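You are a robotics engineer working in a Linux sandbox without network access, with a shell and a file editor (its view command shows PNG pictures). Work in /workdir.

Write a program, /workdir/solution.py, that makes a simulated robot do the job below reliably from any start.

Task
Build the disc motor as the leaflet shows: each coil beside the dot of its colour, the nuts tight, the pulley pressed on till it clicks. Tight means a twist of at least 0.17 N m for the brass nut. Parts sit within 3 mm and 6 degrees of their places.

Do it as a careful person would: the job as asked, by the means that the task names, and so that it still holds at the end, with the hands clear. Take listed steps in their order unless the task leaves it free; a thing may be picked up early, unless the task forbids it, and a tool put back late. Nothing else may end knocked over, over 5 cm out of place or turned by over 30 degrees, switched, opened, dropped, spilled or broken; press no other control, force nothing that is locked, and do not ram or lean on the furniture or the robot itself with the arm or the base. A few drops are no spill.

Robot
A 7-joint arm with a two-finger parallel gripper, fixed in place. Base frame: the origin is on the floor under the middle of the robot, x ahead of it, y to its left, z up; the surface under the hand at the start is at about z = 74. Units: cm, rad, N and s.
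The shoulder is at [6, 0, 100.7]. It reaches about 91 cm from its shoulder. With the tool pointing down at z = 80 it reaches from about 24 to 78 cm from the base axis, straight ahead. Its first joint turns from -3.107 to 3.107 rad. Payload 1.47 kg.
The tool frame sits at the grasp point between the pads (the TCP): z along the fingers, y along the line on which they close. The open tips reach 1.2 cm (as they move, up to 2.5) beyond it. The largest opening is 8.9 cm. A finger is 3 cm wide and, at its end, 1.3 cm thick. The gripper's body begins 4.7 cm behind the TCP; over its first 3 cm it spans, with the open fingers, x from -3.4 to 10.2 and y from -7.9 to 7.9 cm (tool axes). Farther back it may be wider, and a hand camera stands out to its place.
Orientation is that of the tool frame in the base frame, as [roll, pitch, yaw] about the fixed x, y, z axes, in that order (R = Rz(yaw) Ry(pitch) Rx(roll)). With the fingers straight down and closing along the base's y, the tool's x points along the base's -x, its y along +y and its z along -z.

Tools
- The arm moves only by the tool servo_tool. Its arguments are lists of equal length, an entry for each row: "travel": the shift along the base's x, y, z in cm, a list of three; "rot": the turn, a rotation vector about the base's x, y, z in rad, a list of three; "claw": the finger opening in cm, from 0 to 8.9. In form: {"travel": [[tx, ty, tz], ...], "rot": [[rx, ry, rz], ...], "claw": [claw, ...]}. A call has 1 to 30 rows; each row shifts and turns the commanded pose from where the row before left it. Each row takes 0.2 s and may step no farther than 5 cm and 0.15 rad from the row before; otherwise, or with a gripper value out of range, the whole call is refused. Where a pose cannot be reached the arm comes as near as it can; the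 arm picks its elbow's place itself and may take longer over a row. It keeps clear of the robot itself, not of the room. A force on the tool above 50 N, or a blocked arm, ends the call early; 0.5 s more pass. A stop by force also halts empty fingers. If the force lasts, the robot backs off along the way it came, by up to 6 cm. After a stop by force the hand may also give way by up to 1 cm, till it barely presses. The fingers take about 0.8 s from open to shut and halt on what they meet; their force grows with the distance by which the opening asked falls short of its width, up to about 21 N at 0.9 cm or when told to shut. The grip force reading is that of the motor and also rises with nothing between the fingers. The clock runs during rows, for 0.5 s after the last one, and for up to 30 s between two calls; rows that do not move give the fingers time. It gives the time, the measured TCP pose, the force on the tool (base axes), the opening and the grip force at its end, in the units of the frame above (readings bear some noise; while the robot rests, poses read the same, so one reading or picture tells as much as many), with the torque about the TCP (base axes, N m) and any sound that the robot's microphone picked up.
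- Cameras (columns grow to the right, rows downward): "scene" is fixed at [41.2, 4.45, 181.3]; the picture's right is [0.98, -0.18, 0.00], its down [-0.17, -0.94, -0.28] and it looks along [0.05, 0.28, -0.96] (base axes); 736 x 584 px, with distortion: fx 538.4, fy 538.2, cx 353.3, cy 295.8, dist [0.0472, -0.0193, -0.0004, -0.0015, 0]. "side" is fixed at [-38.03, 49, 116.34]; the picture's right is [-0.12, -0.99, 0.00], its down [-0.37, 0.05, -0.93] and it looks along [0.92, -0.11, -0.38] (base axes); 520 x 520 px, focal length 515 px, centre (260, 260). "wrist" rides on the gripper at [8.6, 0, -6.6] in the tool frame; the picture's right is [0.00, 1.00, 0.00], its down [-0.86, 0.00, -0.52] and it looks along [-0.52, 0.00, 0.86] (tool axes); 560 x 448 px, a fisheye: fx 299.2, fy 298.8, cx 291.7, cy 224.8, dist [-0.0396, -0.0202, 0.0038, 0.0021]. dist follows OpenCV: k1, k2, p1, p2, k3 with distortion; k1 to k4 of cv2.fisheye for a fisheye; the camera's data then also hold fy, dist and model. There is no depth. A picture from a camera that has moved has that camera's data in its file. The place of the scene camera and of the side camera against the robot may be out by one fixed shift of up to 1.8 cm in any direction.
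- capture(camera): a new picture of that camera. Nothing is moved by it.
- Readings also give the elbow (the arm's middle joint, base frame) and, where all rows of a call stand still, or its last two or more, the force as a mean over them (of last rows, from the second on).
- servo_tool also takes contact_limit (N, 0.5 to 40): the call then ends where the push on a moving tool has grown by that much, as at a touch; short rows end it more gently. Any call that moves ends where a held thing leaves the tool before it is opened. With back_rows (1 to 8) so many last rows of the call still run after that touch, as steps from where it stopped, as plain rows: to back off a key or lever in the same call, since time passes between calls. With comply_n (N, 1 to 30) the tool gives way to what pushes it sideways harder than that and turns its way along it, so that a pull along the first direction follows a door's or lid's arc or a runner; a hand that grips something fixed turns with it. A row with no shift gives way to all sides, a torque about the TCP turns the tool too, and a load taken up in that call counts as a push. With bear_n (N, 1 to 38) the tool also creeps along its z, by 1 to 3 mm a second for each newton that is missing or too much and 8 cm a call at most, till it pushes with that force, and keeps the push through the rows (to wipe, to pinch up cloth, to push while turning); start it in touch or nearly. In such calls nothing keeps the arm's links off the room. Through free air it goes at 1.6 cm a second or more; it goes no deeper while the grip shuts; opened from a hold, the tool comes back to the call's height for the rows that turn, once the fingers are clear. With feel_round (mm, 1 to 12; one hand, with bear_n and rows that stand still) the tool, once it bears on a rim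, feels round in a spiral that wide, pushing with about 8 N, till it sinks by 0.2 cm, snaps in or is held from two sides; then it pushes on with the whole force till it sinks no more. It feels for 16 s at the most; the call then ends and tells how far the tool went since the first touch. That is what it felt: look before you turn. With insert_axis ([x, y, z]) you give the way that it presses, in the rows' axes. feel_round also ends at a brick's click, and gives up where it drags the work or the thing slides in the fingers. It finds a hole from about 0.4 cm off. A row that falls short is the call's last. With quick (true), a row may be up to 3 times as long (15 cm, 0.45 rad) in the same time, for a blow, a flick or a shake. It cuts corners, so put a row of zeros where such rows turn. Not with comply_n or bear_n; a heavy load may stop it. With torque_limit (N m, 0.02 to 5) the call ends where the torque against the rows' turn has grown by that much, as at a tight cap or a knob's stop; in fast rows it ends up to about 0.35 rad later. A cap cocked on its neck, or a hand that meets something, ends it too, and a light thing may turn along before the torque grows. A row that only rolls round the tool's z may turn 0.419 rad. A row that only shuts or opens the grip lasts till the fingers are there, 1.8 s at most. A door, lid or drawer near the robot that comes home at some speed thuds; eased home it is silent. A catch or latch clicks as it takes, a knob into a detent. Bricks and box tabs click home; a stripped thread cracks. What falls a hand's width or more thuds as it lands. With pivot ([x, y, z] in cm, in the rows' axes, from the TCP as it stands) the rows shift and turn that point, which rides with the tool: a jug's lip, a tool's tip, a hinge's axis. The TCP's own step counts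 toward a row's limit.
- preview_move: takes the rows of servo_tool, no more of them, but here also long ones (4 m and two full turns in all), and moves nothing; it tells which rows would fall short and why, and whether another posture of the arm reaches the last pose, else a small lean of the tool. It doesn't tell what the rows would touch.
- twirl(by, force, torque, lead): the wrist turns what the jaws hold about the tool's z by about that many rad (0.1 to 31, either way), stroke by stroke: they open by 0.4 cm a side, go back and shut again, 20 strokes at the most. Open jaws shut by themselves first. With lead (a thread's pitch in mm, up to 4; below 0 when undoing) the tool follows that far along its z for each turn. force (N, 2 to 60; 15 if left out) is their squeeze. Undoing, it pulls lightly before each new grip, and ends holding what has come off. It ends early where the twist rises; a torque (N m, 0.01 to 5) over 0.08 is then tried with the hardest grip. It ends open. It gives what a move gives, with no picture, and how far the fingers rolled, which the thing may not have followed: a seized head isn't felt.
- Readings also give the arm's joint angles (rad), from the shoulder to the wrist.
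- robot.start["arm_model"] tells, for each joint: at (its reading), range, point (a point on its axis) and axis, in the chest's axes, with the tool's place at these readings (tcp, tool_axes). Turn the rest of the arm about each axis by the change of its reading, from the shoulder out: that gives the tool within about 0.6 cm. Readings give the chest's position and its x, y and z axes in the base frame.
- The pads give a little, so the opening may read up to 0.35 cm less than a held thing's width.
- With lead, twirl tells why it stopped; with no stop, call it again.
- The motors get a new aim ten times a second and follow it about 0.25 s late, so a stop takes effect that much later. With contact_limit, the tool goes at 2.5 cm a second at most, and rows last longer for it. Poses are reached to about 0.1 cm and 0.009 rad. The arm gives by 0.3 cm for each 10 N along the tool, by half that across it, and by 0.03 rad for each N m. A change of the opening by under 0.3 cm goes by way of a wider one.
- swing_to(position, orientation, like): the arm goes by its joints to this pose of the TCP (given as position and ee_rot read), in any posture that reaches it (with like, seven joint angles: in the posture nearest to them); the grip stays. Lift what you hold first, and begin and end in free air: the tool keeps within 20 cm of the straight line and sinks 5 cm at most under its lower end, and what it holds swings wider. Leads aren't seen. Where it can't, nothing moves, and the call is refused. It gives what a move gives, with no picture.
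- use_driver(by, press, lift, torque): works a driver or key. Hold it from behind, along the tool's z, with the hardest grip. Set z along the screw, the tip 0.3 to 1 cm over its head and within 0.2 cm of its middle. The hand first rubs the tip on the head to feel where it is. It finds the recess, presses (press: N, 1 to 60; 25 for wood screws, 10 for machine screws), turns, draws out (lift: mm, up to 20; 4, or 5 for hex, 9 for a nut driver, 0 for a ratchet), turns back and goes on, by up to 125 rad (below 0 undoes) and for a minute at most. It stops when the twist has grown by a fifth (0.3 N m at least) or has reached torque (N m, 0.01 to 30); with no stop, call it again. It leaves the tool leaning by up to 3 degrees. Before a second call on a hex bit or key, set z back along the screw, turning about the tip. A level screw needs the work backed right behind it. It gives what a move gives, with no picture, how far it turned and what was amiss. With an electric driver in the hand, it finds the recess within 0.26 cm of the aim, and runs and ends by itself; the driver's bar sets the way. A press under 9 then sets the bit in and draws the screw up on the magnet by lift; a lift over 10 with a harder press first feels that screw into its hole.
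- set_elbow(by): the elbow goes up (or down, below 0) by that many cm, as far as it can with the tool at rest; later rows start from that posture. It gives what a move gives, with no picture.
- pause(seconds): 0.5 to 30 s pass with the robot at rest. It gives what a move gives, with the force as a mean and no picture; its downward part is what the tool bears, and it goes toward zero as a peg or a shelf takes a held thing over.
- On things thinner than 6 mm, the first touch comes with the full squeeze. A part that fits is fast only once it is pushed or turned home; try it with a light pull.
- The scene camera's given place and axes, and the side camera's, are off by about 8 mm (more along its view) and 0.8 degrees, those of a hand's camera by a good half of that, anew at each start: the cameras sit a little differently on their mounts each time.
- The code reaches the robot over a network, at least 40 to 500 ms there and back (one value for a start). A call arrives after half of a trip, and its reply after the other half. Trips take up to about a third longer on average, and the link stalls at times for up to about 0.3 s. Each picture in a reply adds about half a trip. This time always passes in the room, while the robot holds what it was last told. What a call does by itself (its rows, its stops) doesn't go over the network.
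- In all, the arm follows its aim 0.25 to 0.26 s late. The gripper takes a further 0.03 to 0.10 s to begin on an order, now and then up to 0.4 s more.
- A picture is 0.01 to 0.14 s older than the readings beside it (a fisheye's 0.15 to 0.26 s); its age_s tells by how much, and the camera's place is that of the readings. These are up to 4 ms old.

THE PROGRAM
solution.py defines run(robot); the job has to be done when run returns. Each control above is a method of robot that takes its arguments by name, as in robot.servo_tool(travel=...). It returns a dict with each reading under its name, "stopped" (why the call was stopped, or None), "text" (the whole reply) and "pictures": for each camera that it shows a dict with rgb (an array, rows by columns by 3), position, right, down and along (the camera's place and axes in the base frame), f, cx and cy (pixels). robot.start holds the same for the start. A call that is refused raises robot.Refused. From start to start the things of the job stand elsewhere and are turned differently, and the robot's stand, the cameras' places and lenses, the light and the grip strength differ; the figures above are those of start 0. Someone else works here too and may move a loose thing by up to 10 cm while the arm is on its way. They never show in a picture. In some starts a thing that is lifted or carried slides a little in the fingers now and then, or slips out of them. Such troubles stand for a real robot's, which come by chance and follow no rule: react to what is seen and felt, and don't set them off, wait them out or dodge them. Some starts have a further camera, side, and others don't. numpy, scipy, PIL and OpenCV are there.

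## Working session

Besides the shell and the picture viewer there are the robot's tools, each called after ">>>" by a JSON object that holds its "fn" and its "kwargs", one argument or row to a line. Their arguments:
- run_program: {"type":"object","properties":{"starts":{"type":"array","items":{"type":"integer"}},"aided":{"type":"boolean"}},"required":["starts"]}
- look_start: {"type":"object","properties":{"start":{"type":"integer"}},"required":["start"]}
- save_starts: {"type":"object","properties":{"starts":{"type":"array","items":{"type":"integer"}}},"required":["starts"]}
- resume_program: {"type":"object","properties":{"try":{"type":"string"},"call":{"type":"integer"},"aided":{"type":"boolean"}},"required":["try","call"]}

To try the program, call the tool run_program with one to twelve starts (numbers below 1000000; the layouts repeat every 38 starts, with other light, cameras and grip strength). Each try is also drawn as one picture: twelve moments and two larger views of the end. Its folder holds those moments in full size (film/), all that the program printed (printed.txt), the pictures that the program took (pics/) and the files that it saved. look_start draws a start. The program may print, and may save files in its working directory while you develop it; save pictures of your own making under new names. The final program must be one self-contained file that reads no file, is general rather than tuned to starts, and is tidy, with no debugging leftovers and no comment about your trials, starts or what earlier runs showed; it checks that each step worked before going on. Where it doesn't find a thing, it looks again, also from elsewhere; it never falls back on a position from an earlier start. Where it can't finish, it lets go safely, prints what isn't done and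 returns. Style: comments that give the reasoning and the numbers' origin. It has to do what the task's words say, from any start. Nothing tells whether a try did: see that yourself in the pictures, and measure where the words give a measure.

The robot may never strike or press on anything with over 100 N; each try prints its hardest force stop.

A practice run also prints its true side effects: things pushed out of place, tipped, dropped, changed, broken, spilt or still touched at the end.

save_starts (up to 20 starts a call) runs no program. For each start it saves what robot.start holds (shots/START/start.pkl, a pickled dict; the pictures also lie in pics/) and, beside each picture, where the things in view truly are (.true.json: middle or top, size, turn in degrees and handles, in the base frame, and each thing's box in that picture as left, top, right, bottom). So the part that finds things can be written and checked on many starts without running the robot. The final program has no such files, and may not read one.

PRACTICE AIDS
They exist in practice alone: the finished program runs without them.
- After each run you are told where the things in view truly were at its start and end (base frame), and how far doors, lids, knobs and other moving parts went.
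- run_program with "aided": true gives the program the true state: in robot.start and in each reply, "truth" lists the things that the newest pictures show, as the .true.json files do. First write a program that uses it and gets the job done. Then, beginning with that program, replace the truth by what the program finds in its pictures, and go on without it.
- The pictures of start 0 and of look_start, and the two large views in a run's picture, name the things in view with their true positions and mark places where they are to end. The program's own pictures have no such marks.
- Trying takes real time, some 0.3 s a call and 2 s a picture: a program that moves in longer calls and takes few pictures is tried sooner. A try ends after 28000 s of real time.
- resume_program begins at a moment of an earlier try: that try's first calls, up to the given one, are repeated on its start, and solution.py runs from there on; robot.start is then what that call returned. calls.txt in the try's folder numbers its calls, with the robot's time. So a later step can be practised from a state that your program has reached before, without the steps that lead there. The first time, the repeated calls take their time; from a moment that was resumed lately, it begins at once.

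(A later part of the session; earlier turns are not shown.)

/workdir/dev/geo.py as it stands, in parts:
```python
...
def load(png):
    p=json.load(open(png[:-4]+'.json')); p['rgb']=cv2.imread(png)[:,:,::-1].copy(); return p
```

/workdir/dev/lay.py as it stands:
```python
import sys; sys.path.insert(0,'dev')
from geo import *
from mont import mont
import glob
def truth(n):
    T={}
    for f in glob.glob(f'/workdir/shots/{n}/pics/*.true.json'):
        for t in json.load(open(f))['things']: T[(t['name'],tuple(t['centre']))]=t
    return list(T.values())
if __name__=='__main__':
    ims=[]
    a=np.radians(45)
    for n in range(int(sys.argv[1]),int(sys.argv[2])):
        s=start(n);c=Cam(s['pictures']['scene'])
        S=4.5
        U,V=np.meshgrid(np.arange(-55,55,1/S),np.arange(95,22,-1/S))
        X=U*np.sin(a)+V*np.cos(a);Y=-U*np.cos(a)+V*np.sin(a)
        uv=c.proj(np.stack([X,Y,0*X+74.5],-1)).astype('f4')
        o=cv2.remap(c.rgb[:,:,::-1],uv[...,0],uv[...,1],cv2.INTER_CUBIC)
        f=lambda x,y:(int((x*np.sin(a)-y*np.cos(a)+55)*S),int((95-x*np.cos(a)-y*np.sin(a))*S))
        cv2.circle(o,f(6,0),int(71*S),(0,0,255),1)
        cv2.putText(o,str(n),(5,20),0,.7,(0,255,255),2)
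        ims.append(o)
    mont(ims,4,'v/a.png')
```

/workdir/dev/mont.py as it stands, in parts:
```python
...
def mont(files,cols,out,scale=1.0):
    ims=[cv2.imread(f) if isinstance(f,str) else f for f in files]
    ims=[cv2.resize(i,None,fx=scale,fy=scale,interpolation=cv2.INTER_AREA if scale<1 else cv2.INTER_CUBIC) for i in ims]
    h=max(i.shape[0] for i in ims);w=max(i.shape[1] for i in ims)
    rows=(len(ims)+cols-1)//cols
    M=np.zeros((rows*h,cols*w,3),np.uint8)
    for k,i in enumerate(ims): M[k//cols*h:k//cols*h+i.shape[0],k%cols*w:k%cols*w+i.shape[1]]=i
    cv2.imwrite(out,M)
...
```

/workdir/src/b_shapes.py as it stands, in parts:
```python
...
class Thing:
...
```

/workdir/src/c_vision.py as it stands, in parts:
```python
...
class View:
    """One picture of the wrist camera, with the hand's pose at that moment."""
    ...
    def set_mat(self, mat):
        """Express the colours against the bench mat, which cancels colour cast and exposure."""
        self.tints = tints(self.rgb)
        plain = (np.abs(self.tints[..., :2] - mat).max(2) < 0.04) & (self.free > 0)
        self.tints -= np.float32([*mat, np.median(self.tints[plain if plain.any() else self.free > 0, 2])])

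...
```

```bash
cd /workdir && ls runs/011_start0 && grep -v '^    ' runs/011_start0/log.txt | grep -v '^look' | cut -c1-200 | head -150
```

```text
calls.txt
film
film.png
log.txt
looks.pkl
pics
printed.txt
solution.py
mount [-0.1   0.54 -0.38] [43.41 30.1  73.97] 137.86 [0.64, 0.66, 0.67, 0.69, 0.64, 0.66]
['red', 'yellow', 'blue', 'red', 'yellow', 'blue']
find leaflet None [0.6, 0.34] [0.21, 0.24, 0.2]
find rack None [0.67] [0.29, 0.35]
find plate None [0.39] []
find rotor None [0.63] [0.19]
find coil red [0.72, 0.7] [0.39, 0.19, 0.15, 0.16]
find coil yellow [0.72, 0.68] [0.22, 0.23, 0.28, 0.3, 0.28, 0.16]
find coil blue [0.66, 0.66] []
find pulley None [0.69] [0.2, 0.15, 0.18, 0.18, 0.2]
find nut None [0.63, 0.63, 0.59] []
find bearing None [0.44, 0.41] []
find sleeve None [0.62, 0.61, 0.59] [0.22, 0.16]
find shaft None [0.39] []
   stator  [43.41 30.1  73.97] 48.02 137.86
   leaflet  [67.13 40.55 73.97] 73.35 -46.14
   rack  [38.24 53.73 73.97] 62.66 134.97
   plate  [69.82 16.49 73.97] 65.91 42.89
   rotor  [52.77  6.34 73.97] 47.2 0.0
   coil red [30.08 24.21 73.97] 34.15 0.0
   coil red [36.86 43.75 73.97] 53.54 0.0
   coil yellow [17.18 34.61 73.97] 36.37 0.0
   coil yellow [22.21 43.1  73.97] 46.05 0.0
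   coil blue [13.83 53.8  73.97] 54.37 0.0
   coil blue [11.7  45.55 73.97] 45.91 0.0
   pulley  [27.02 58.12 73.97] 61.8 0.0
   nut  [ 69.42 -12.58  73.97] 64.66 0.0
   nut  [68.83 -6.14 73.97] 63.13 0.0
   nut  [62.66 -0.04 73.97] 56.66 0.0
   bearing  [25.74 47.63 73.97] 51.56 0.0
   bearing  [39.74 70.23 73.97] 77.91 0.0
   sleeve  [55.31 37.9  73.97] 62.2 0.0
   sleeve  [60.78 36.82 73.97] 66.0 0.0
   sleeve  [37.34 59.48 73.97] 67.23 0.0
   shaft  [43.32 48.63 74.07] 61.3 0.0
SEAT lower bearing None
PICK bearing None [25.74 47.63 73.97]
plan bearing [3.66 2.44 1.18 0.   4.2 ]
travel [25.74 47.63 79.44  1.18  0.  ] z 79.44
hover bearing 0.6 [-0.04 -0.01  0.  ]
gripped 0.51 [-0.12 -0.04  0.  ] in hand [-0.05 -0.02  3.17]
held bearing 0.51 0.55 [ 0.    0.   -0.02] [-0.  -1.5 -0. ]
plan_drop [0.24 0.24 0.68]
travel [43.46 30.12 80.69  0.68  0.  ] z 87.59
held bearing 0.47 0.48 [-0.03 -0.    0.03] [ 0.    0.02 -0.  ]
stator 0.65 [-0.02 -0.01  0.  ] 0.03
lowered -0.05
stator 0.66 [-0.02  0.01  0.  ] -0.0
VERIFY lower bearing 0.47 0.54 [0.07 0.03 0.04] [ 0.16 -0.05]
SEAT coil red
PICK coil red [30.08 24.21 73.97]
plan coil [3.65 1.49 0.79 0.   4.6 ]
travel [30.08 24.21 80.62  0.79  0.  ] z 86.62
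hover coil 0.59 [-0.01 -0.01  0.  ]
gripped 0.55 [ 0.07 -0.01  0.  ] in hand [-0.02 -0.03  3.86]
held coil 0.55 0.59 [-0.02  0.    0.06] [-0.    0.98  0.  ]
plan_drop [ 0.55  0.61 -1.18]
travel [40.09 33.03 83.33 -1.18  0.  ] z 82.27
held coil 0.46 0.52 [-0.07  0.01  0.11] [0.   0.75 0.  ]
stator 0.68 [0.02 0.02 0.  ] 0.03
lowered 0.0
stator 0.67 [ 0.01 -0.01  0.  ] 0.0
VERIFY coil 0.57 0.65 [ 0.03  0.04 -0.05] [ 0.2  -0.32]
SEAT coil yellow
PICK coil yellow [22.21 43.1  73.97]
plan coil [3.66 4.67 1.21 0.   4.6 ]
travel [22.21 43.1  80.62  1.21  0.  ] z 86.62
hover coil 0.57 [-0.05  0.    0.  ]
gripped 0.45 [ 0.03 -0.03  0.  ] in hand [ 0.07 -0.01  3.83]
held coil 0.45 0.49 [-0.02  0.01  0.04] [-0.    1.28 -0.  ]
plan_drop [0.55 0.56 0.86]
travel [39.18 28.7  83.3   0.86  0.  ] z 82.27
held coil 0.53 0.56 [-0.05 -0.01  0.05] [-0.    0.21  0.  ]
stator 0.65 [0.01 0.02 0.  ] 0.01
lowered -0.01
stator 0.64 [-0.03 -0.02  0.  ] 0.0
VERIFY coil 0.53 0.59 [-0.02 -0.05 -0.06] [ 0.61 -0.38]
SEAT coil blue
PICK coil blue [11.7  45.55 73.97]
plan coil [3.66 5.   1.45 0.   4.6 ]
travel [11.7  45.55 80.62  1.45  0.  ] z 80.62
hover coil 0.63 [-0.06 -0.05  0.  ]
gripped 0.52 [-0.04  0.    0.  ] in hand [ 0.04 -0.02  3.83]
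held coil 0.52 0.54 [-0.01  0.    0.04] [-0.   0.9 -0. ]
plan_drop [ 0.31  0.33 -0.13]
travel [42.43 25.8  83.3  -0.13 -0.  ] z 82.27
held coil 0.54 0.56 [-0.04  0.01  0.05] [-0.    0.19 -0.  ]
stator 0.65 [0.02 0.03 0.  ] -0.05
lowered -0.02
stator 0.62 [-0.01 -0.    0.  ] 0.04
VERIFY coil 0.47 0.61 [-0.    0.06  0.01] [ 2.25 -0.31]
SEAT coil red
PICK coil red [36.86 43.75 73.97]
plan coil [3.29 1.17 1.41 0.   4.6 ]
travel [36.86 43.75 80.62  1.41  0.  ] z 86.62
hover coil 0.66 [-0.01 -0.03  0.  ]
gripped 0.52 [ 0.04 -0.02  0.  ] in hand [-0.02 -0.02  3.89]
held coil 0.52 0.57 [-0.01  0.    0.05] [ 0.    1.24 -0.  ]
plan_drop [ 0.57  0.6  -0.16]
travel [46.68 27.16 83.36 -0.16 -0.  ] z 88.27
held coil 0.47 0.49 [-0.03  0.01  0.04] [ 0.    0.54 -0.  ]
stator 0.69 [-0.03 -0.01  0.  ] -0.05
lowered 0.0
stator 0.64 [-0.01  0.03  0.  ] -0.05
VERIFY coil 0.45 0.59 [ 0.02 -0.07 -0.04] [-0.02  0.13]
SEAT coil yellow
PICK coil yellow [17.18 34.61 73.97]
plan coil [3.66 5.   1.26 0.   4.6 ]
travel [17.18 34.61 80.62  1.26  0.  ] z 80.62
hover coil 0.63 [-0.01 -0.02  0.  ]
gripped 0.51 [ 0.04 -0.05  0.  ] in hand [ 0.12 -0.05  3.87]
held coil 0.51 0.51 [-0.03 -0.    0.01] [ 0.   -0.87 -0.  ]
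plan_drop [0.34 0.38 1.85]
travel [47.62 31.4  83.34  1.85  0.  ] z 86.02
held coil 0.48 0.52 [-0.06  0.03  0.07] [ 0.  -0.4  0. ]
stator 0.6 [ 0.03 -0.08  0.  ] 0.04
lowered -0.03
stator 0.6 [-0.01 -0.    0.  ] 0.01
VERIFY coil 0.5 0.6 [ 0.09 -0.06 -0.06] [-0.61  1.09]
SEAT coil blue
PICK coil blue [13.83 53.8  73.97]
plan coil [3.66 5.   1.43 0.   4.6 ]
travel [13.83 53.8  80.62  1.43  0.  ] z 86.62
hover coil 0.62 [-0.06 -0.01  0.  ]
gripped 0.52 [-0.1  -0.02  0.  ] in hand [ 0.03 -0.04  3.79]
held coil 0.52 0.55 [-0.02  0.    0.05] [-0.    0.85  0.  ]
plan_drop [0.25 0.32 2.98]
travel [44.34 34.41 83.26  2.98  0.  ] z 88.27
held coil 0.48 0.56 [-0.06  0.03  0.09] [0.   0.89 0.  ]
stator 0.59 [0.05 0.01 0.  ] -0.12
lowered -0.03
stator 0.58 [-0.    0.01  0.  ] 0.02
VERIFY coil 0.48 0.63 [ 0.01 -0.06 -0.01] [-2.07  0.27]
SEAT shaft None
PICK shaft None [43.32 48.63 74.07]
plan shaft [3.66 5.   0.92 0.   2.6 ]
travel [43.32 48.63 86.41  0.92  0.  ] z 86.33
hover shaft 0.52 [-0.07 -0.02  0.  ]
gripped 0.48 [-0.03 -0.03  0.  ] in hand [ 0.02 -0.01  8.69]
held shaft 0.48 0.48 [ 0.06 -0.   -0.04] [-0.    0.12 -0.  ]
plan_drop [1.   3.93 0.68]
travel [43.44 30.09 86.86  0.68 -0.  ] z 88.66
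held shaft 0.37 0.39 [-0.03 -0.01  0.05] [ 0.    0.24 -0.  ]
stator 0.58 [-0.03  0.02  0.  ] 0.07
lowered -0.01
stator 0.56 [ 0.01 -0.    0.  ] 0.09
VERIFY shaft 0.45 0.5 [-0.11 -0.07 -0.15] [0.04 0.26]
SEAT rotor None
PICK rotor None [52.77  6.34 73.97]
plan rotor [3.66 5.   0.13 0.   4.2 ]
```

View /workdir/runs/011_start18/film.png

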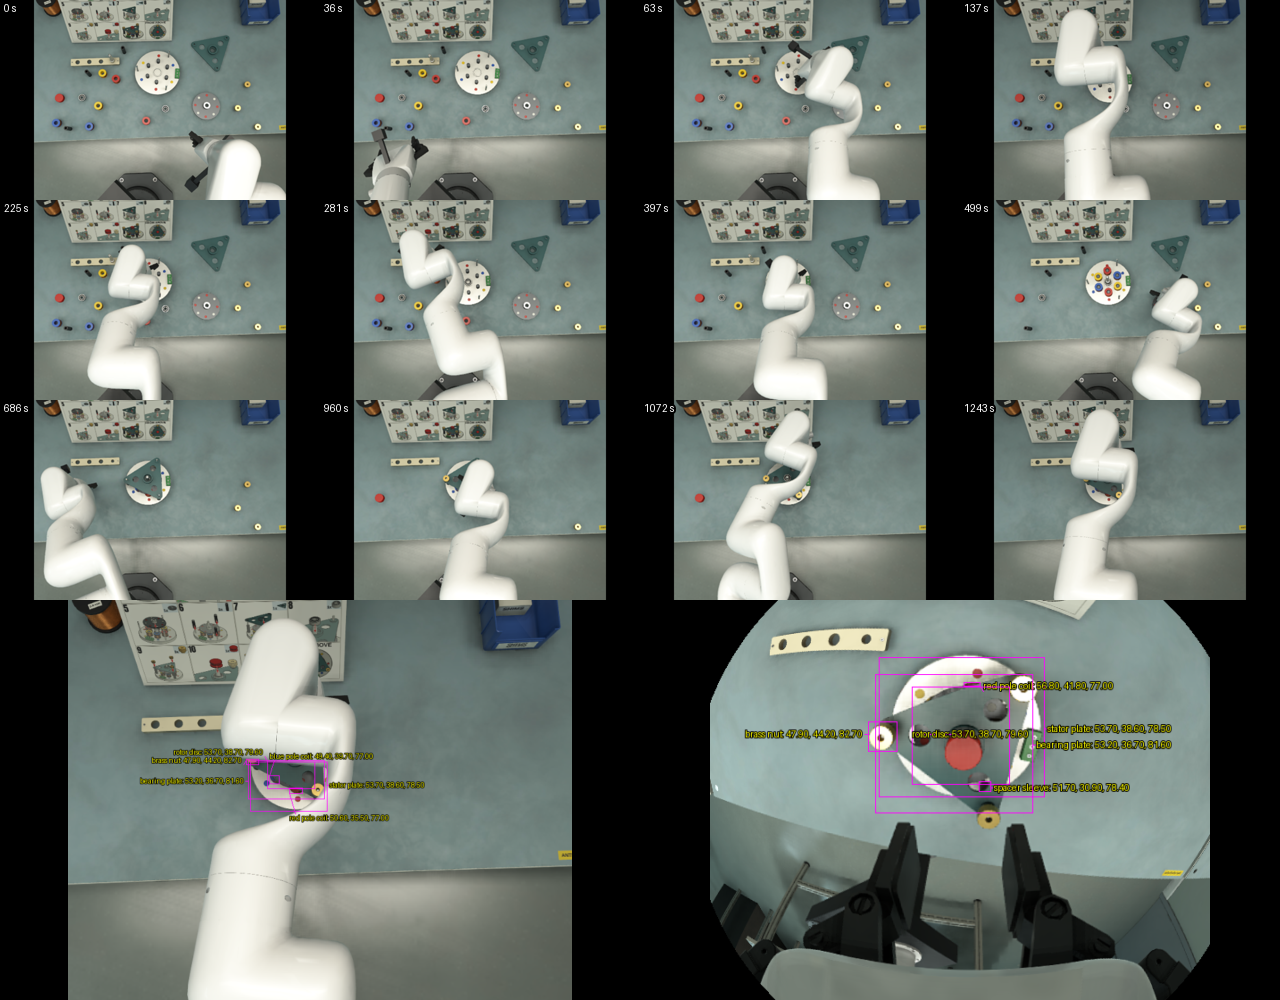

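```bash
cd /workdir && grep -v '^    ' runs/011_start0/log.txt | grep -v '^look' | cut -c1-220 | sed -n '150,330p' | grep -v '^find\|^   '
```

```text
plan rotor [3.66 5.   0.13 0.   4.2 ]
travel [52.77  6.34 80.34  0.13  0.  ] z 80.34
hover rotor 0.63 [-0.04  0.06  0.  ]
gripped 0.61 [-0.01 -0.02  0.  ] in hand [-0.03 -0.04  3.55]
held rotor 0.61 0.65 [ 0.02  0.01 -0.05] [ 0.    0.14 -0.  ]
plan_drop [1.   1.13 0.68]
travel [43.45 30.1  88.82  0.68 -0.  ] z 87.19
held rotor 0.58 0.64 [ 0.03  0.03 -0.06] [ 0.   0.2 -0. ]
stator 0.59 [-0.   -0.01  0.  ] -0.08
lowered 0.16
stator 0.59 [0.03 0.02 0.  ] 0.03
VERIFY rotor 0.44 0.59 [0.1  0.08 0.17] [-0.14 -0.31]
SEAT sleeve None
PICK sleeve None [55.31 37.9  73.97]
plan sleeve [3.66 1.7  0.66 0.   3.  ]
travel [55.31 37.9  83.46  0.66  0.  ] z 83.46
hover sleeve 0.6 [-0.07  0.    0.  ]
gripped 0.57 [ 0.02 -0.05  0.  ] in hand [-0.06  0.    5.7 ]
held sleeve 0.57 0.6 [-0.1   0.    0.19] [-0.    1.06  0.  ]
plan_drop [0.84 0.84 0.8 ]
travel [38.1  24.23 89.87  0.8   0.  ] z 90.91
held sleeve 0.52 0.53 [-0.06  0.    0.11] [0.   0.05 0.  ]
stator 0.61 [-0.02 -0.01  0.  ] 0.03
lowered 0.0
stator 0.65 [-0.01  0.01  0.  ] 0.01
VERIFY sleeve 0.44 0.61 [-0.03 -0.13 -0.25] [-0.59 -0.56]
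SEAT sleeve None
PICK sleeve None [60.78 36.82 73.97]
plan sleeve [3.65 1.53 0.74 0.   3.  ]
travel [60.78 36.82 83.46  0.74  0.  ] z 87.96
hover sleeve 0.66 [-0.06 -0.01  0.  ]
gripped 0.55 [-0.01 -0.04  0.  ] in hand [-0.06 -0.01  5.64]
held sleeve 0.55 0.6 [-0.11  0.    0.22] [-0.    1.38 -0.  ]
plan_drop [ 0.8   0.83 -0.19]
travel [51.28 28.42 89.81 -0.19 -0.  ] z 88.66
held sleeve 0.38 0.42 [-0.1  -0.05  0.06] [-0.   -0.05  0.  ]
stator 0.64 [0. 0. 0.] -0.12
lowered 0.01
stator 0.61 [-0.05  0.01  0.  ] 0.08
VERIFY sleeve 0.47 0.55 [-0.03  0.01 -0.2 ] [0.16 0.03]
SEAT sleeve None
PICK sleeve None [37.34 59.48 73.97]
plan sleeve [3.66 2.08 1.09 0.   3.  ]
travel [37.34 59.48 83.46  1.09  0.  ] z 86.46
hover sleeve 0.53 [-0.04 -0.05  0.  ]
gripped 0.5 [ 0.06 -0.03  0.  ] in hand [ 0.09 -0.02  5.63]
held sleeve 0.5 0.51 [-0.04  0.    0.04] [ 0.   -0.26 -0.  ]
plan_drop [ 0.79  0.85 -1.13]
travel [40.83 37.81 89.8  -1.13 -0.  ] z 87.16
held sleeve 0.43 0.47 [-0.05  0.01  0.07] [-0.   -0.07 -0.  ]
stator 0.59 [ 0.08 -0.04  0.  ] 0.03
lowered 0.02
stator 0.6 [-0.02  0.    0.  ] -0.11
VERIFY sleeve 0.53 0.63 [-0.08  0.15 -0.23] [ 0.32 -0.66]
SEAT bearing plate None
plan plate [3.66 5.   0.25 0.   5.4 ]
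PICK plate None [69.82 16.49 73.97]
plan plate [3.66 5.   0.25 0.   5.4 ]
travel [69.82 16.49 79.35  0.25  0.  ] z 86.85
hover plate 0.42 [-0.09  0.02  0.  ]
gripped 0.38 [-0.   -0.02  0.  ] in hand [ 0.02 -0.04  3.06]
held plate 0.38 0.45 [ 0.04 -0.02 -0.11] [ 0.   -0.31  0.26]
plan_drop [ 0.97  1.52 -0.18]
travel [43.38 30.06 88.33 -0.18 -0.  ] z 87.45
held plate 0.39 0.47 [ 0.06 -0.01 -0.12] [ 0.   -0.03  0.2 ]
stator 0.42 [-0.02  0.02  0.  ] 0.19
lowered -0.02
stator 0.53 [-0.01 -0.01  0.  ] -0.24
VERIFY bearing plate 0.28 0.53 [ 0.21 -0.04  0.24] [-0.4   0.51]
SEAT upper bearing None
PICK bearing None [39.74 70.23 73.97]
plan bearing [1.81 5.   1.12 0.35 4.2 ]
travel [39.67 70.07 79.54  1.12  0.35] z 87.79
hover bearing 0.67 [-0.04 -0.01  0.  ]
gripped 0.64 [-0.07  0.04  0.  ] in hand [-0.93 -0.02  3.15]
held bearing 0.64 0.64 [ 0.03  0.   -0.01] [-0.    0.67  0.  ]
plan_drop [-0.15 -0.15  0.68]
SET DOWN bearing [29.03 46.62 73.97]
plan_drop [1.   5.   1.11]
travel [28.96 46.43 78.44  1.11  0.35] z 80.94
held bearing 0.61 0.61 [-0.01  0.01  0.01] [-0.   -0.07  0.  ]
PICK bearing None [29.06 46.71 73.97]
plan bearing [3.66 5.   1.11 0.   4.2 ]
travel [29.06 46.71 79.44  1.11  0.  ] z 79.44
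hover bearing 0.67 [-0.   -0.03  0.  ]
gripped 0.57 [-0.02  0.04  0.  ] in hand [-0.16 -0.02  3.16]
held bearing 0.57 0.58 [-0.03  0.    0.01] [-0.   -1.06  0.  ]
plan_drop [-0.08 -0.08  0.68]
travel [43.5  30.18 88.43  0.68  0.  ] z 85.34
held bearing 0.59 0.6 [ 0.02  0.   -0.03] [ 0.    0.43 -0.  ]
stator 0.43 [0.03 0.   0.  ] 0.25
lowered 0.29
stator 0.42 [-0.01  0.    0.  ] -0.16
VERIFY upper bearing 0.38 0.6 [ 0.06  0.04 -0.02] [1.48 0.35]
SEAT nut None
PICK nut None [62.66 -0.04 73.97]
plan nut [ 3.66  4.19 -0.    0.    3.9 ]
travel [62.66 -0.04 80.2  -0.    0.  ] z 86.95
hover nut 0.62 [-0.07  0.03  0.  ]
gripped 0.55 [-0.04  0.02  0.  ] in hand [-0.06 -0.01  3.44]
held nut 0.55 0.55 [ 0.1  -0.   -0.07] [0.   1.42 0.  ]
plan_drop [0.92 1.22 3.35]
travel [37.94 24.18 87.61  3.35 -0.  ] z 81.1
held nut 0.46 0.48 [-0.04 -0.    0.01] [-0.   -1.56  0.  ]
stator 0.48 [0.04 0.04 0.  ] 0.21
lowered -0.05
twirl clock: 631.3 position: [38.1, 24.14, 85.13] ee_rot: [3.141, 0.007, 2.682] force: [1.5, 0.3, 0.4] mean force: [0.25, 0.0, 0.27] wrist_torque: [-0.04, -0.01, 0.0] finger_gap: 3.77 finger_force: 0.1 join [-0.04, -0.01
stator 0.57 [ 0.   -0.04  0.  ] -0.2
VERIFY nut 0.54 0.59 [-0.1  -0.02  0.08] [ 1.8  -0.16]
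SEAT nut None
PICK nut None [68.83 -6.14 73.97]
plan nut [ 3.66  1.86 -0.1   0.    3.9 ]
travel [68.83 -6.14 80.2  -0.1   0.  ] z 80.2
hover nut 0.0 [-0.8 -0.8  0. ]
TROUBLE the nut is not where it was at 643.9
SEAT nut None
PICK nut None [68.82 -6.17 73.97]
plan nut [ 3.66  1.85 -0.1   0.    3.9 ]
travel [68.82 -6.17 80.2  -0.1   0.  ] z 80.2
hover nut 0.08 [ 0.22 -0.9   0.  ]
TROUBLE the nut is not where it was at 714.4
SEAT nut None
PICK nut None [69.77 -7.68 73.97]
plan nut [ 3.66  5.   -0.12  0.    3.9 ]
travel [69.77 -7.68 80.2  -0.12  0.  ] z 80.2
hover nut 0.34 [ 0.55 -0.01  0.  ]
TROUBLE the nut is not where it was at 777.2
real 1337.56
```

```bash
cd /workdir && grep -n 'stopped' runs/011_start0/log.txt | cut -c1-260 | tail -12; echo; grep -n -B3 -A1 'TROUBLE' runs/011_start18/log.txt | cut -c1-240; echo; grep -n -B7 -A1 'TROUBLE' runs/011_start25/log.txt | cut -c1-240
```

```text
200:    211.3 [42.45 25.85 79.58] e [0.   0.03 0.43] [ 0.1 -0.1 -0.4] F [0.1 0.1 0. ] g 3.09 q [-0.4   0.63] stopped in row 15: the force on the tool changed by as much as was asked; the commanded pose now lies on the r 
230:    240.5 [46.68 27.09 79.66] e [ 0.03 -0.06  0.45] [0.1 0.1 0.4] F [0.5 0.7 0.1] g 3.16 q [-0.2   0.67] stopped in row 15: the force on the tool changed by as much as was asked; the commanded pose now lies on the r 
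260:    266.9 [47.68 31.33 79.61] e [0.03 0.01 0.42] [ 0.2 -0.1  0.3] F [-1.3 -0.8  0.1] g 3.12 q [-0.07 -1.24] stopped in row 15: the force on the tool changed by as much as was asked; the commanded pose now lies on the r 
290:    296.8 [44.36 34.36 79.53] e [-0.04 -0.06  0.42] [ 0.  -0.3  0.2] F [0.2 0.7 0.6] g 3.06 q [-0.03 -2.26] stopped in row 15: the force on the tool changed by as much as was asked; the commanded pose now lies on the r 
320:    324.2 [43.42 30.15 84.55] e [0.02 0.04 0.44] [0.1 0.1 0.6] F [-0.2 -0.4 -0.1] g 1.17 q [-0.07 -0.02] stopped in row 11: the force on the tool changed by as much as was asked; the commanded pose now lies on the r 
350:    352.4 [43.59 30.24 82.13] e [0.14 0.14 0.61] [-0.3  0.1 -0.1] F [-0.5 -0.1 -3.3] g 2.8 q [0.27 0.08] stopped in row 26: the force on the tool changed by as much as was asked; the commanded pose now lies on the r 
381:    382.9 [38.1  24.14 81.47] e [ 0.02 -0.08  0.45] [-0.3  0.2 -0.2] F [ 0.   0.6 -0.1] g 1.56 q [ 0.07 -0.14] stopped in row 1: the force on the tool changed by as much as was asked; the commanded pose now lies on the ro 
474:    477.2 [43.46 30.11 84.01] e [0.1  0.03 0.43] [ 0.1  0.3 -0.3] F [ 0.1 -1.   0.4] g 3.98 q [0.05 0.86] stopped in row 17: the force on the tool changed by as much as was asked; the commanded pose now lies on the r 
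505:    503.5 [28.99 46.53 77.25] e [0.03 0.1  0.41] [-0.3  0.   0.3] F [0.6 0.4 0.7] g 2.72 q [0.02 0.04] stopped in row 9: the force on the tool changed by as much as was asked; the commanded pose now lies on the ro 
529:    525.3 [43.58 30.21 84.82] e [0.06 0.02 0.74] [0.2 0.  0.1] F [-0.1 -0.6  1. ] g 2.73 q [-0.14 -0.04] stopped in row 16: the force on the tool changed by as much as was asked; the commanded pose now lies on the r 
560:    555.0 [38.03 24.19 85.66] e [ 0.03 -0.01  0.4 ] [ 0.   0.  -0.1] F [-1.  -0.8  0.4] g 2.47 q [ 0.04 -2.7 ] stopped in row 9: the force on the tool changed by as much as was asked; the commanded pose now lies on the ro 
590:    619.1 [38.06 24.19 85.13] e [0.03 0.   0.16] [   0.3   -0.2 -101.1] F [-0.2 -0.6 -0.5] g 2.42 q [ 0.24 -2.58] stopped in row 3: the torque grew by the amount asked; the commanded pose is now the measured one 

98-    132.6 [49.61 40.28 87.81] e [-0.12  0.12 -0.3 ] [ 0.1  0.1 -0.1] F [ 0.5  1.3 -1.3] g 2.76 q [ 0.37 -0.31]  
99-    133.9 [49.7  40.28 87.84] e [-0.03  0.12 -0.27] [ 0.   0.  -0.1] F [-0.6  0.5  0.2] g 2.76 q [ 0.37 -0.31]  
100-look 19
101:TROUBLE the stator did not follow the fingers at 133.9
102-    136.7 [ 49.56  40.11 102.81] e [-0.17 -0.05 -0.19] [ 0.1 -0.2  0.1] F [-0.4 -0.4 -0.6] g 8.89 q [ 0.39 -0.35]  
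103:TROUBLE it found no way there; nothing moved at 136.7
104-    138.0 [ 49.63  40.09 102.82] e [-0.1  -0.07 -0.18] [ 0.1 -0.2  0.1] F [ 0.4  1.  -1. ] g 8.89 q [ 0.39 -0.35]  
--
707-    832.7 [58.34 37.5  82.64] e [-21.85  28.9    2.35] [   8.7    7.5 -298.6] F [-4.8 -5.5  6.4] g 5.47 q [ 1.27 -2.39]  
708-look 96
709-hover nut 0.0 [-0.8 -0.8  0. ]
710:TROUBLE the nut is not where it was at 832.7
711-    835.6 [ 55.35  37.15 104.93] e [-21.57  28.93   1.93] [   7.4    6.1 -302. ] F [-0.1  0.3  0.6] g 8.86 q [ 1.28 -2.47]  
712:TROUBLE it found no way there; nothing moved at 835.6
713-    836.9 [ 55.34  37.12 104.96] e [-21.58  28.9    1.96] [   7.7    5.9 -301.9] F [ 0.6  0.  -0.2] g 8.86 q [ 1.28 -2.47]  
--
922-    1145.9 [24.76 60.41 79.85] e [ 0.03  0.01 -0.  ] [-0.1  0.2  0.2] F [ 0.7 -0.6 -0.3] g 4.84 q [0.02 0.01]  
923-look 119
924-hover pulley 0.12 [ 0.77 -0.8   0.  ]
925:TROUBLE the pulley is not where it was at 1145.9
926-    1149.1 [ 24.76  60.31 102.94] e [ 0.03 -0.09 -0.06] [0.  0.2 0.2] F [ 1.  -0.3  0.6] g 8.84 q [0.05 0.01]  
927:TROUBLE it found no way there; nothing moved at 1149.1
928-    1150.4 [ 24.76  60.31 102.9 ] e [ 0.03 -0.09 -0.1 ] [-0.1  0.2  0.2] F [0.6 0.  0.5] g 8.84 q [0.05 0.01]  

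444-look 63
445-gripped 0.4 [ 0.02 -0.07  0.  ] in hand [-1.08 -0.08  5.71]
446-held sleeve 0.4 0.46 [-0.18  0.03  0.22] [ 0.    0.01 -0.  ]
447-plan_drop [ 0.76  0.81 -1.43]
448-plan_drop [ 0.76  0.81 -1.43]
449-travel [58.81 20.63 90.02 -1.43  0.2 ] z 90.99
450-    410.6 [50.65 49.37 90.96] e [-8.16 28.74  0.94] [  0.   -0.3 166.5] F [ 1.2 -0.2  0.2] g 0.0 q [-0.2   0.63] stopped in row 15: the held thing left the tool; the commanded pose is now the measured one thud
451:TROUBLE the arm was stopped on its way: stopped in row 15: the held thing left the tool; the commanded pose is now the measured one at 410.6
452-    412.3 [ 50.52  49.55 102.94] e [-0.13  0.18 -0.06] [ 0.7 -0.2  0.6] F [0.2 0.  0.5] g 8.89 q [-0.19  0.61]  
--
511-   sleeve  [-31.16  30.03  74.01] 47.78 0.0
512-SEAT sleeve None
513-PICK sleeve None [-31.16  30.03  74.01]
514-plan sleeve [3.66 5.   2.46 0.   3.  ]
515-travel [-31.16  30.03  83.51   2.46   0.  ] z 83.51
516-    476.2 [36.72 43.74 92.77] e [-0.12 -0.17 -0.12] [-0.  -0.2  0.1] F [-0.3  0.6 -0.5] g 3.98 q [-0.41 -0.05]  
517-    483.2 [-31.29  30.14  83.46] e [-0.13  0.11 -0.05] [0.1 0.3 0.3] F [ 0.6 -0.1 -1.1] g 3.98 q [1.21 0.48]  
518:TROUBLE it found no way there; nothing moved at 483.2
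519-    485.2 [-31.04  30.17 102.96] e [ 0.12  0.14 -0.04] [-0.   0.   0.2] F [0.4 0.7 0.1] g 8.88 q [1.73 0.43]  
--
579-SEAT sleeve None
580-PICK sleeve None [-24.35  30.16  74.01]
581-plan sleeve [3.66 5.   2.36 0.   3.  ]
582-travel [-24.35  30.16  83.51   2.36   0.  ] z 83.51
583-    549.9 [45.79 32.58 93.48] e [ 0.06 -0.25  0.06] [-0.1 -0.1  0.2] F [-1.1 -0.6  0.4] g 4.0 q [-0.35 -0.01]  
584-    557.3 [-24.57  30.24  83.81] e [-0.22  0.08  0.3 ] [-0.3 -0.   0.2] F [-0.5  0.9  1. ] g 4.0 q [1.41 0.44]  
585-    558.1 [-24.54  30.24  83.79] e [-0.19  0.08  0.28] [-0.4  0.1  0.2] F [ 0.4 -0.5  0. ] g 4.0 q [1.41 0.44]  
586:TROUBLE it found no way there; nothing moved at 558.1
587-    560.0 [-24.26  30.31 100.34] e [0.09 0.15 0.34] [-0.3  0.3  0.2] F [0.2 0.1 0.5] g 2.98 q [1.98 0.39]  
```

```bash
cd /workdir && sed -n '590,625p' runs/011_start0/log.txt | cut -c1-200; echo; sed -n '84,100p;690,708p' runs/011_start18/log.txt | cut -c1-200; echo; sed -n '428,450p' runs/011_start25/log.txt | cut -c1-200; grep -n -i 'refus\|no way' runs/011_start18/calls.txt | head -5 | cut -c1-400
```

```text
    619.1 [38.06 24.19 85.13] e [0.03 0.   0.16] [   0.3   -0.2 -101.1] F [-0.2 -0.6 -0.5] g 2.42 q [ 0.24 -2.58] stopped in row 3: the torque grew by the amount asked; the commanded pose is now the m
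    631.3 [38.1  24.14 85.13] e [ 0.04 -0.05  0.  ] [  0.   -0.3 -53.6] F [1.5 0.3 0.4] g 3.77 q [ 0.26 -2.04] the twist at the wrist rose to the torque asked for 
twirl clock: 631.3 position: [38.1, 24.14, 85.13] ee_rot: [3.141, 0.007, 2.682] force: [1.5, 0.3, 0.4] mean force: [0.25, 0.0, 0.27] wrist_torque: [-0.04, -0.01, 0.0] finger_gap: 3.77 finger_force: 0.
    632.3 [38.1  24.14 85.13] e [0. 0. 0.] [-0.1 -0.3  0. ] F [ 0.5 -0.4 -0.3] g 4.48 q [ 0.26 -2.04]  
    633.8 [38.07 24.12 88.17] e [-0.03 -0.02 -0.01] [ 0.  -0.3  0. ] F [-0.2 -0.1  1.2] g 4.48 q [ 0.25 -2.06]  
    634.9 [38.07 24.12 88.14] e [-0.03 -0.02 -0.04] [-0.1 -0.3  0. ] F [0.2 0.4 0.3] g 4.48 q [ 0.25 -2.06]  
look 80
stator 0.57 [ 0.   -0.04  0.  ] -0.2
VERIFY nut 0.54 0.59 [-0.1  -0.02  0.08] [ 1.8  -0.16]
SEAT nut None
PICK nut None [68.83 -6.14 73.97]
plan nut [ 3.66  1.86 -0.1   0.    3.9 ]
travel [68.83 -6.14 80.2  -0.1   0.  ] z 80.2
    640.4 [53.36 15.96 84.69] e [-15.47  22.1    4.49] [   0.2    0.6 -198.3] F [-0.5 -0.4  0.5] g 4.48 q [ 1.75 -3.06]  
    642.7 [47.73 21.91 78.81] e [-21.1   28.05  -1.39] [ -63.    20.3 -306.3] F [ 0.3 -1.5  0.6] g 4.82 q [ 1.38 -2.06] the force on the tool passed its limit at 56 N (the readings are from after the 
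    643.9 [47.69 21.95 78.83] e [-21.14  28.09  -1.37] [ -63.2   19.7 -306. ] F [0.6 0.3 2. ] g 4.77 q [ 1.38 -2.06]  
look 81
hover nut 0.0 [-0.8 -0.8  0. ]
TROUBLE the nut is not where it was at 643.9
    647.2 [ 47.74  21.66 101.63] e [-21.09  27.8   -1.37] [ -63.4   19.  -305.8] F [ 0.1  0.4 -0.8] g 8.88 q [ 1.67 -2.06]  
    651.0 [ 59.61 -27.07 102.99] e [ 0.04 -0.05 -0.01] [ 0.  -0.  -0.1] F [ 0.3 -0.4  0.2] g 8.88 q [0.01 0.  ]  
    652.1 [ 59.61 -27.04 102.97] e [ 0.04 -0.02 -0.03] [ 0.  -0.   0.1] F [0.5 0.7 0.5] g 8.88 q [ 0.01 -0.  ]  
look 82
    655.1 [ 43.46  -7.81 102.97] e [ 0.26 -0.06 -0.03] [-0.2  0.4 -0.4] F [-0.1  0.  -0.9] g 8.88 q [ 0.08 -0.06]  
    656.3 [ 43.46  -7.81 102.95] e [ 0.26 -0.06 -0.05] [-0.2  0.4 -0.4] F [-1.  -0.1  0.8] g 8.88 q [ 0.08 -0.06]  
look 83
    659.5 [ 65.96   3.29 103.04] e [ 0.06 -0.1   0.04] [-0.3  0.2  0.1] F [ 0.4 -0.3 -0.1] g 8.88 q [0.23 0.02]  
    660.6 [ 65.96   3.29 103.04] e [ 0.06 -0.1   0.04] [-0.3  0.2  0.1] F [-0.2  1.2  0.4] g 8.88 q [0.23 0.02]  
look 84
    663.1 [ 42.31  11.75 102.88] e [ 0.22 -0.14 -0.12] [-0.1 -0.1 -0.3] F [ 0.7 -0.2 -0.1] g 8.88 q [ 0.21 -0.2 ]  
    664.2 [ 42.36  11.74 102.9 ] e [ 0.27 -0.15 -0.1 ] [-0.1 -0.  -0.3] F [ 0.1  0.4 -0.3] g 8.88 q [ 0.21 -0.2 ]  
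look 85
    666.5 [ 56.25  32.58 102.86] e [ 0.07 -0.31 -0.14] [-0.3  0.3  0.1] F [-0.8  0.2 -0.5] g 8.88 q [0.47 0.03]  
    667.6 [ 56.24  32.54 102.85] e [ 0.06 -0.35 -0.15] [-0.2  0.1  0.1] F [ 0.  -0.7  0.1] g 8.88 q [0.47 0.02]  
look 86
    670.3 [ 31.17  28.11 102.76] e [-0.14 -0.24 -0.24] [-0.1  0.2  0.1] F [-0.3  0.4 -0.5] g 8.88 q [ 0.34 -0.33]  

   sleeve  [18.84 48.58 74.01] 50.25 0.0
   sleeve  [39.81 58.72 74.01] 67.76 0.0
   sleeve  [56.61 55.15 74.01] 74.86 0.0
   shaft  [50.38 55.64 74.11] 71.17 0.0
PULL [-5.5  -0.15  0.  ] [('coil', 2.3), ('bearing', 2.0)]
travel [55.21 40.31 83.11  1.19  0.  ] z 84.61
    120.2 [55.2  40.24 83.1 ] e [-0.01 -0.07 -0.01] [-0.2 -0.5 -0.2] F [-0.2  1.2  0.1] g 2.79 q [ 0.32 -0.36]  
    121.5 [55.2  40.26 83.13] e [-0.01 -0.05  0.02] [-0.2 -0.5 -0.2] F [ 0.5  0.8 -0.1] g 2.79 q [ 0.32 -0.35]  
look 18
stator 0.68 [0.02 0.   0.  ] 0.05
    124.9 [55.11 40.25 79.02] e [-0.12 -0.06 -0.09] [-0.2 -0.5 -0.2] F [ 0.3 -0.4  0.8] g 2.79 q [ 0.31 -0.34]  
    126.3 [55.13 40.23 79.06] e [-0.1  -0.08 -0.05] [-0.2 -0.5 -0.2] F [0.5 0.  0.4] g 1.38 q [ 0.31 -0.34]  
    129.2 [50.39 39.83 79.09] e [ 0.66 -0.33 -0.02] [-0.2 -1.3 -0.9] F [ 8.6 -0.5 -0.1] g 1.38 q [ 0.32 -0.27]  
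    131.0 [50.4  39.82 79.09] e [ 0.67 -0.34 -0.02] [-0.1 -1.1 -0.9] F [-0.3  0.4  0. ] g 2.76 q [ 0.32 -0.27]  
    132.6 [49.61 40.28 87.81] e [-0.12  0.12 -0.3 ] [ 0.1  0.1 -0.1] F [ 0.5  1.3 -1.3] g 2.76 q [ 0.37 -0.31]  
    133.9 [49.7  40.28 87.84] e [-0.03  0.12 -0.27] [ 0.   0.  -0.1] F [-0.6  0.5  0.2] g 2.76 q [ 0.37 -0.31]  
look 19
    805.1 [47.84 44.1  85.15] e [-0.14 -0.05  0.09] [ 0.4 -0.5  0.4] F [ 0.3  4.1 -0.2] g 2.4 q [ 0.11 -2.66]  
    806.5 [47.87 44.11 85.14] e [-0.11 -0.04  0.17] [  -0.2    0.2 -103.7] F [-0.4  1.   0.5] g 2.38 q [ 0.1 -2.5] stopped in row 3: the torque grew by the amount asked; the commanded pose is now the 
    818.2 [47.88 44.1  85.14] e [ 0.01 -0.01  0.  ] [ -0.1   0.3 -17.3] F [ 0.8 -0.6  0.8] g 3.76 q [ 0.09 -2.34] the twist at the wrist rose to the torque asked for 
twirl clock: 818.2 position: [47.88, 44.1, 85.14] ee_rot: [-3.141, -0.002, -3.1] force: [0.8, -0.6, 0.8] mean force: [0.06, 0.08, -0.12] wrist_torque: [-0.01, 0.02, -0.02] finger_gap: 3.76 finger_forc
    819.4 [47.88 44.1  85.14] e [0. 0. 0.] [-0.1  0.3  0. ] F [ 0.4 -0.5  0.1] g 4.44 q [ 0.09 -2.34]  
    821.0 [47.79 44.04 88.19] e [-0.09 -0.06  0.  ] [-0.1  0.3  0. ] F [ 0.1 -0.1  0.3] g 4.44 q [ 0.09 -2.34]  
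    822.3 [47.79 44.05 88.2 ] e [-0.09 -0.05  0.01] [-0.1  0.3  0. ] F [0.1 0.  0.6] g 4.44 q [ 0.09 -2.34]  
look 95
stator 0.5 [-0.02  0.02  0.  ] -0.04
VERIFY nut 0.48 0.58 [ 0.01  0.02 -0.  ] [-0.73  1.16]
SEAT nut None
PICK nut None [80.28  8.61 74.01]
plan nut [1.96 5.   0.12 0.2  3.9 ]
travel [80.19  8.6  80.29  0.12  0.2 ] z 84.79
    827.3 [59.39 36.95 87.18] e [-20.8   28.35   5.77] [  14.2    9.5 -223.8] F [-0.3  0.   0.2] g 4.44 q [ 1.57 -3.06]  
    829.1 [59.6  36.78 86.06] e [-20.59  28.18   5.77] [  14.2    9.5 -223.8] F [-0.2  0.1  0. ] g 4.44 q [ 1.56 -3.06]  
    831.4 [58.34 37.48 82.64] e [-21.85  28.88   2.35] [   8.2    8.  -298.6] F [-6.3 -5.9  5.8] g 5.47 q [ 1.27 -2.39] the force on the tool passed its limit at 50 N (the readings are from after the 
    832.7 [58.34 37.5  82.64] e [-21.85  28.9    2.35] [   8.7    7.5 -298.6] F [-4.8 -5.5  6.4] g 5.47 q [ 1.27 -2.39]  
look 96

    393.9 [48.25 29.54 85.51] e [0.02 0.12 0.03] [-0.4 -1.6 -0. ] F [ 0.2 -0.1 -0.2] g 2.29 q [-0.18  0.72]  
look 61
stator 0.61 [-0.02 -0.01  0.  ] 0.02
VERIFY sleeve 0.45 0.64 [-0.38 -0.02 -0.36] [ 0.66 -0.12]
SEAT sleeve None
PICK sleeve None [39.75 62.92 74.01]
plan sleeve [1.96 2.08 1.08 0.2  3.  ]
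travel [39.71 62.85 83.54  1.08  0.2 ] z 86.54
    399.2 [39.77 63.04 83.5 ] e [ 0.06  0.19 -0.04] [ 1.1 -0.8 -0.4] F [ 0.6  0.2 -0.5] g 2.94 q [0.14 0.08]  
    400.1 [39.73 62.89 83.61] e [0.02 0.04 0.07] [-0.1 -0.  -0.2] F [ 0.4  0.  -0.9] g 2.94 q [0.01 0.01]  
    401.1 [39.76 62.87 83.58] e [0.05 0.02 0.04] [-0.2 -0.1 -0.2] F [ 0.  -0.3  0.3] g 2.94 q [0.01 0.01]  
look 62
hover sleeve 0.62 [-0.09 -0.02  0.  ]
    403.9 [39.71 62.72 79.79] e [ 0.09 -0.1   0.05] [-0.2 -0.1 -0.2] F [-0.1  0.1  0.2] g 2.94 q [0.01 0.01]  
    405.1 [39.71 62.73 79.82] e [ 0.09 -0.09  0.08] [-0.2 -0.1 -0.2] F [-0.6 -0.3  0.2] g 1.61 q [0.01 0.01]  
    406.1 [39.71 62.73 79.82] e [ 0.09 -0.09  0.08] [-0.2 -0.1 -0.2] F [0.1 0.  0.3] g 1.61 q [0.01 0.01]  
look 63
gripped 0.4 [ 0.02 -0.07  0.  ] in hand [-1.08 -0.08  5.71]
held sleeve 0.4 0.46 [-0.18  0.03  0.22] [ 0.    0.01 -0.  ]
plan_drop [ 0.76  0.81 -1.43]
plan_drop [ 0.76  0.81 -1.43]
travel [58.81 20.63 90.02 -1.43  0.2 ] z 90.99
    410.6 [50.65 49.37 90.96] e [-8.16 28.74  0.94] [  0.   -0.3 166.5] F [ 1.2 -0.2  0.2] g 0.0 q [-0.2   0.63] stopped in row 15: the held thing left the tool; the commanded pose is now the measured
```

```bash
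cd /workdir && grep -v '^    ' runs/011_start0/log.txt | tail -75 | grep -v '^look' | grep 'nut\|pulley' | cut -c1-150; grep -n '^look' runs/011_start0/log.txt | tail -1; ls runs/011_start0/pics | tail -3; cat dev/mont.py; cat dev/data.py
```

```text
find pulley None [0.7] [0.2, 0.23, 0.17, 0.15]
find nut None [0.63, 0.58] []
   nut  [38.09 24.19 81.67] 40.18 138.08
   pulley  [27.02 58.11 73.97] 61.8 0.0
   nut  [68.82 -6.17 73.97] 63.12 0.0
   nut  [ 69.43 -12.6   73.97] 64.67 0.0
SEAT nut None
PICK nut None [68.82 -6.17 73.97]
plan nut [ 3.66  1.85 -0.1   0.    3.9 ]
hover nut 0.08 [ 0.22 -0.9   0.  ]
TROUBLE the nut is not where it was at 714.4
find pulley None [0.69] [0.19, 0.18, 0.18, 0.18, 0.17, 0.16]
find nut None [0.37] [0.35, 0.16]
   nut  [38.09 24.19 81.67] 40.18 138.09
   pulley  [27.02 58.12 73.97] 61.8 0.0
   nut  [69.77 -7.68 73.97] 64.23 0.0
SEAT nut None
PICK nut None [69.77 -7.68 73.97]
plan nut [ 3.66  5.   -0.12  0.    3.9 ]
hover nut 0.34 [ 0.55 -0.01  0.  ]
TROUBLE the nut is not where it was at 777.2
746:look 106
470_wrist.png
473_wrist.json
473_wrist.png
import cv2,numpy as np,sys
def mont(files,cols,out,scale=1.0):
    ims=[cv2.imread(f) if isinstance(f,str) else f for f in files]
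    ims=[cv2.resize(i,None,fx=scale,fy=scale,interpolation=cv2.INTER_AREA if scale<1 else cv2.INTER_CUBIC) for i in ims]
    h=max(i.shape[0] for i in ims);w=max(i.shape[1] for i in ims)
    rows=(len(ims)+cols-1)//cols
    M=np.zeros((rows*h,cols*w,3),np.uint8)
    for k,i in enumerate(ims): M[k//cols*h:k//cols*h+i.shape[0],k%cols*w:k%cols*w+i.shape[1]]=i
    cv2.imwrite(out,M)
if __name__=='__main__':
    mont(sys.argv[4:],int(sys.argv[2]),sys.argv[1],float(sys.argv[3]))
import sys,glob,pickle,json,time
sys.path.insert(0,'/workdir/dev')
for f in sorted(glob.glob('/workdir/src/*.py')): exec(compile(open(f).read(),f,'exec'))
from mont import mont
from lay import truth
np.set_printoptions(precision=3,suppress=True,linewidth=200)
KIND={'stator plate':'stator','ball bearing':'bearing','motor shaft':'shaft','rotor disc':'rotor','spacer sleeve':'sleeve','bearing plate':'plate','brass nut':'nut'}
def kind(n): return 'coil' if 'coil' in n else 'pulley' if 'pulley' in n else KIND.get(n,n)
def load9(s,run='009'):
    D=pickle.load(open(f'/workdir/runs/{run}_start{s}/shots.pkl','rb'));F=sorted(glob.glob(f'/workdir/runs/{run}_start{s}/pics/*_wrist.png'))[1:]
    b=[]
    for d in D:
        p=d['pic'];Rt=np.array([p['right'],p['down'],p['along']]).T@MOUNT[:3,:3].T;d['t2']=np.array(p['position'])-Rt@MOUNT[:3,3];b.append(d['t2']-d['tcp'])
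    b=np.mean(b,0);V=[]
    for d,f in zip(D,F):
        p=dict(d['pic'],rgb=cv2.imread(f)[:,:,::-1]);v=View(p,d['t2']-b,d['gap'],MOUNT);v.tag=d['tag'];v.raw=p['rgb'];V.append(v)
    return V
def true_things(s):
    return [Thing(kind(t['name']),make_pose([*t['centre'][:2],t['foot_top_z'][0]],[0,0,np.radians(t['yaw'])]),t['name'].split()[0]) for t in truth(s) if kind(t['name']) in SHAPES]
def draw(v,things,others=(),box=None,S=2,gain=1,mask=True):
    im=np.clip(v.raw[:,:,::-1]*float(gain),0,255).astype('u1');im=cv2.resize(im,None,fx=S,fy=S,interpolation=cv2.INTER_CUBIC)
    if mask:
        cs,_=cv2.findContours(cv2.resize(v.free.astype('u1'),None,fx=S,fy=S,interpolation=0),cv2.RETR_LIST,cv2.CHAIN_APPROX_SIMPLE);cv2.drawContours(im,cs,-1,(255,0,255),1)
    for t in things:
        P,N=v.edges(t,others)
        for u in (v.project(apply(t.pose,P))+.5)*S-.5: cv2.circle(im,(int(u[0]*16),int(u[1]*16)),12,(0,255,0),-1,cv2.LINE_AA,4)
    if box is not None:
        c=v.project(apply(things[0].pose,[0,0,things[0].shape.height/2]))*S
        im=cv2.getRectSubPix(im,(int(box*S),int(box*S)),(float(round(c[0])),float(round(c[1]))))
    return im
def calibrated(s):
    V=load9(s);m,p=pickle.load(open('/workdir/dev/cal9.pkl','rb'))[s]
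    for v in V: v.set_mount(m)
    T=true_things(s)
    for t in T:
        if t.kind=='stator': t.pose=p
        else: t.pose[2,3]+=p[2,3]-74
        if t.kind=='plate':
            vs=[v for v in V if v.tag=='bearing plate'];p0=t.pose.copy();best=[]
            for a in (0,60):
                t.pose=nudged(p0,np.array([0,0,0,0,0,np.radians(a)]));best.append((slide(t,vs,(),3,.2),a,t.pose))
            t.pose=max(best,key=lambda b:b[0])[2];fit(t,vs,(),LEVEL_AND_YAW)
    return V,T
def closest(V,t,n=1): return sorted([v for v in V if sample(v.free,v.project(t.position[None]+[0,0,1]))[0]>.9],key=lambda v:np.linalg.norm(v.eye-t.position)*(1+np.linalg.norm(v.project(t.position)-[290,224])/400))[:n]
```

```bash
cd /workdir && cat >> dev/data.py <<'EOF'
def looks(run):
    """list of look records of a debug run, with .view built lazily"""
    D=[];f=open(f'/workdir/runs/{run}/looks.pkl','rb')
    while True:
        try: D.append(pickle.load(f))
        except Exception: break
    F=sorted(glob.glob(f'/workdir/runs/{run}/pics/*_wrist.png'),key=lambda p:int(p.split('/')[-1].split('_')[0]))[1:]
    for d,fn in zip(D,F): d['file']=fn
    return [None]+D
def vw(d,mount=None,mat=None):
    rgb=cv2.imread(d['file'])[:,:,::-1];v=View(dict(d['pic'],rgb=rgb),d['tcp'],d['gap'],d['mount'] if mount is None else mount);v.raw=rgb
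    mat=d['mat'] if mat is None else mat
    if mat is not None: v.set_mat(mat)
    v.things=[Thing(k,p,c) for k,p,c in d['things']]
    v.held=d['held'] and Thing(d['held'][0],v.hand@d['held'][1],d['held'][2])
    return v
EOF
cat > /tmp/a.py <<'EOF'
exec(open('/workdir/dev/data.py').read())
L=looks('011_start0');M=looks('011_start18');N=looks('011_start25')
mont([L[93]['file'],L[94]['file'],L[96]['file'],L[106]['file'],M[19]['file'],N[63]['file']],3,'v/a.png',0.9)
EOF
python3 /tmp/a.py; grep -n -A3 -B3 '^look 93$' runs/011_start0/log.txt | cut -c1-150
```

```text
671-    711.4 [74.01 -8.56 80.28] e [ 5.19 -2.39  0.08] [-2.9  0.4 -4.7] F [-0.1  0.1 -0.5] g 4.88 q [-0.87 -0.29]  
672-    713.2 [68.76 -6.14 80.2 ] e [-0.06  0.03 -0.  ] [-0.4 -0.2 -0.2] F [-0.4  0.2  0.5] g 4.88 q [-0.    0.01]  
673-    714.4 [68.84 -6.18 80.22] e [ 0.02 -0.01  0.02] [-0.4 -0.2 -0.3] F [ 0.1  0.  -0.2] g 4.88 q [-0.  0.]  
674:look 93
675-hover nut 0.08 [ 0.22 -0.9   0.  ]
676-TROUBLE the nut is not where it was at 714.4
677-    717.1 [ 69.    -5.99 102.91] e [ 0.18  0.18 -0.09] [-0.4 -0.4 -0.1] F [-0.3  0.1 -0.1] g 8.87 q [-0.01  0.01]  
```

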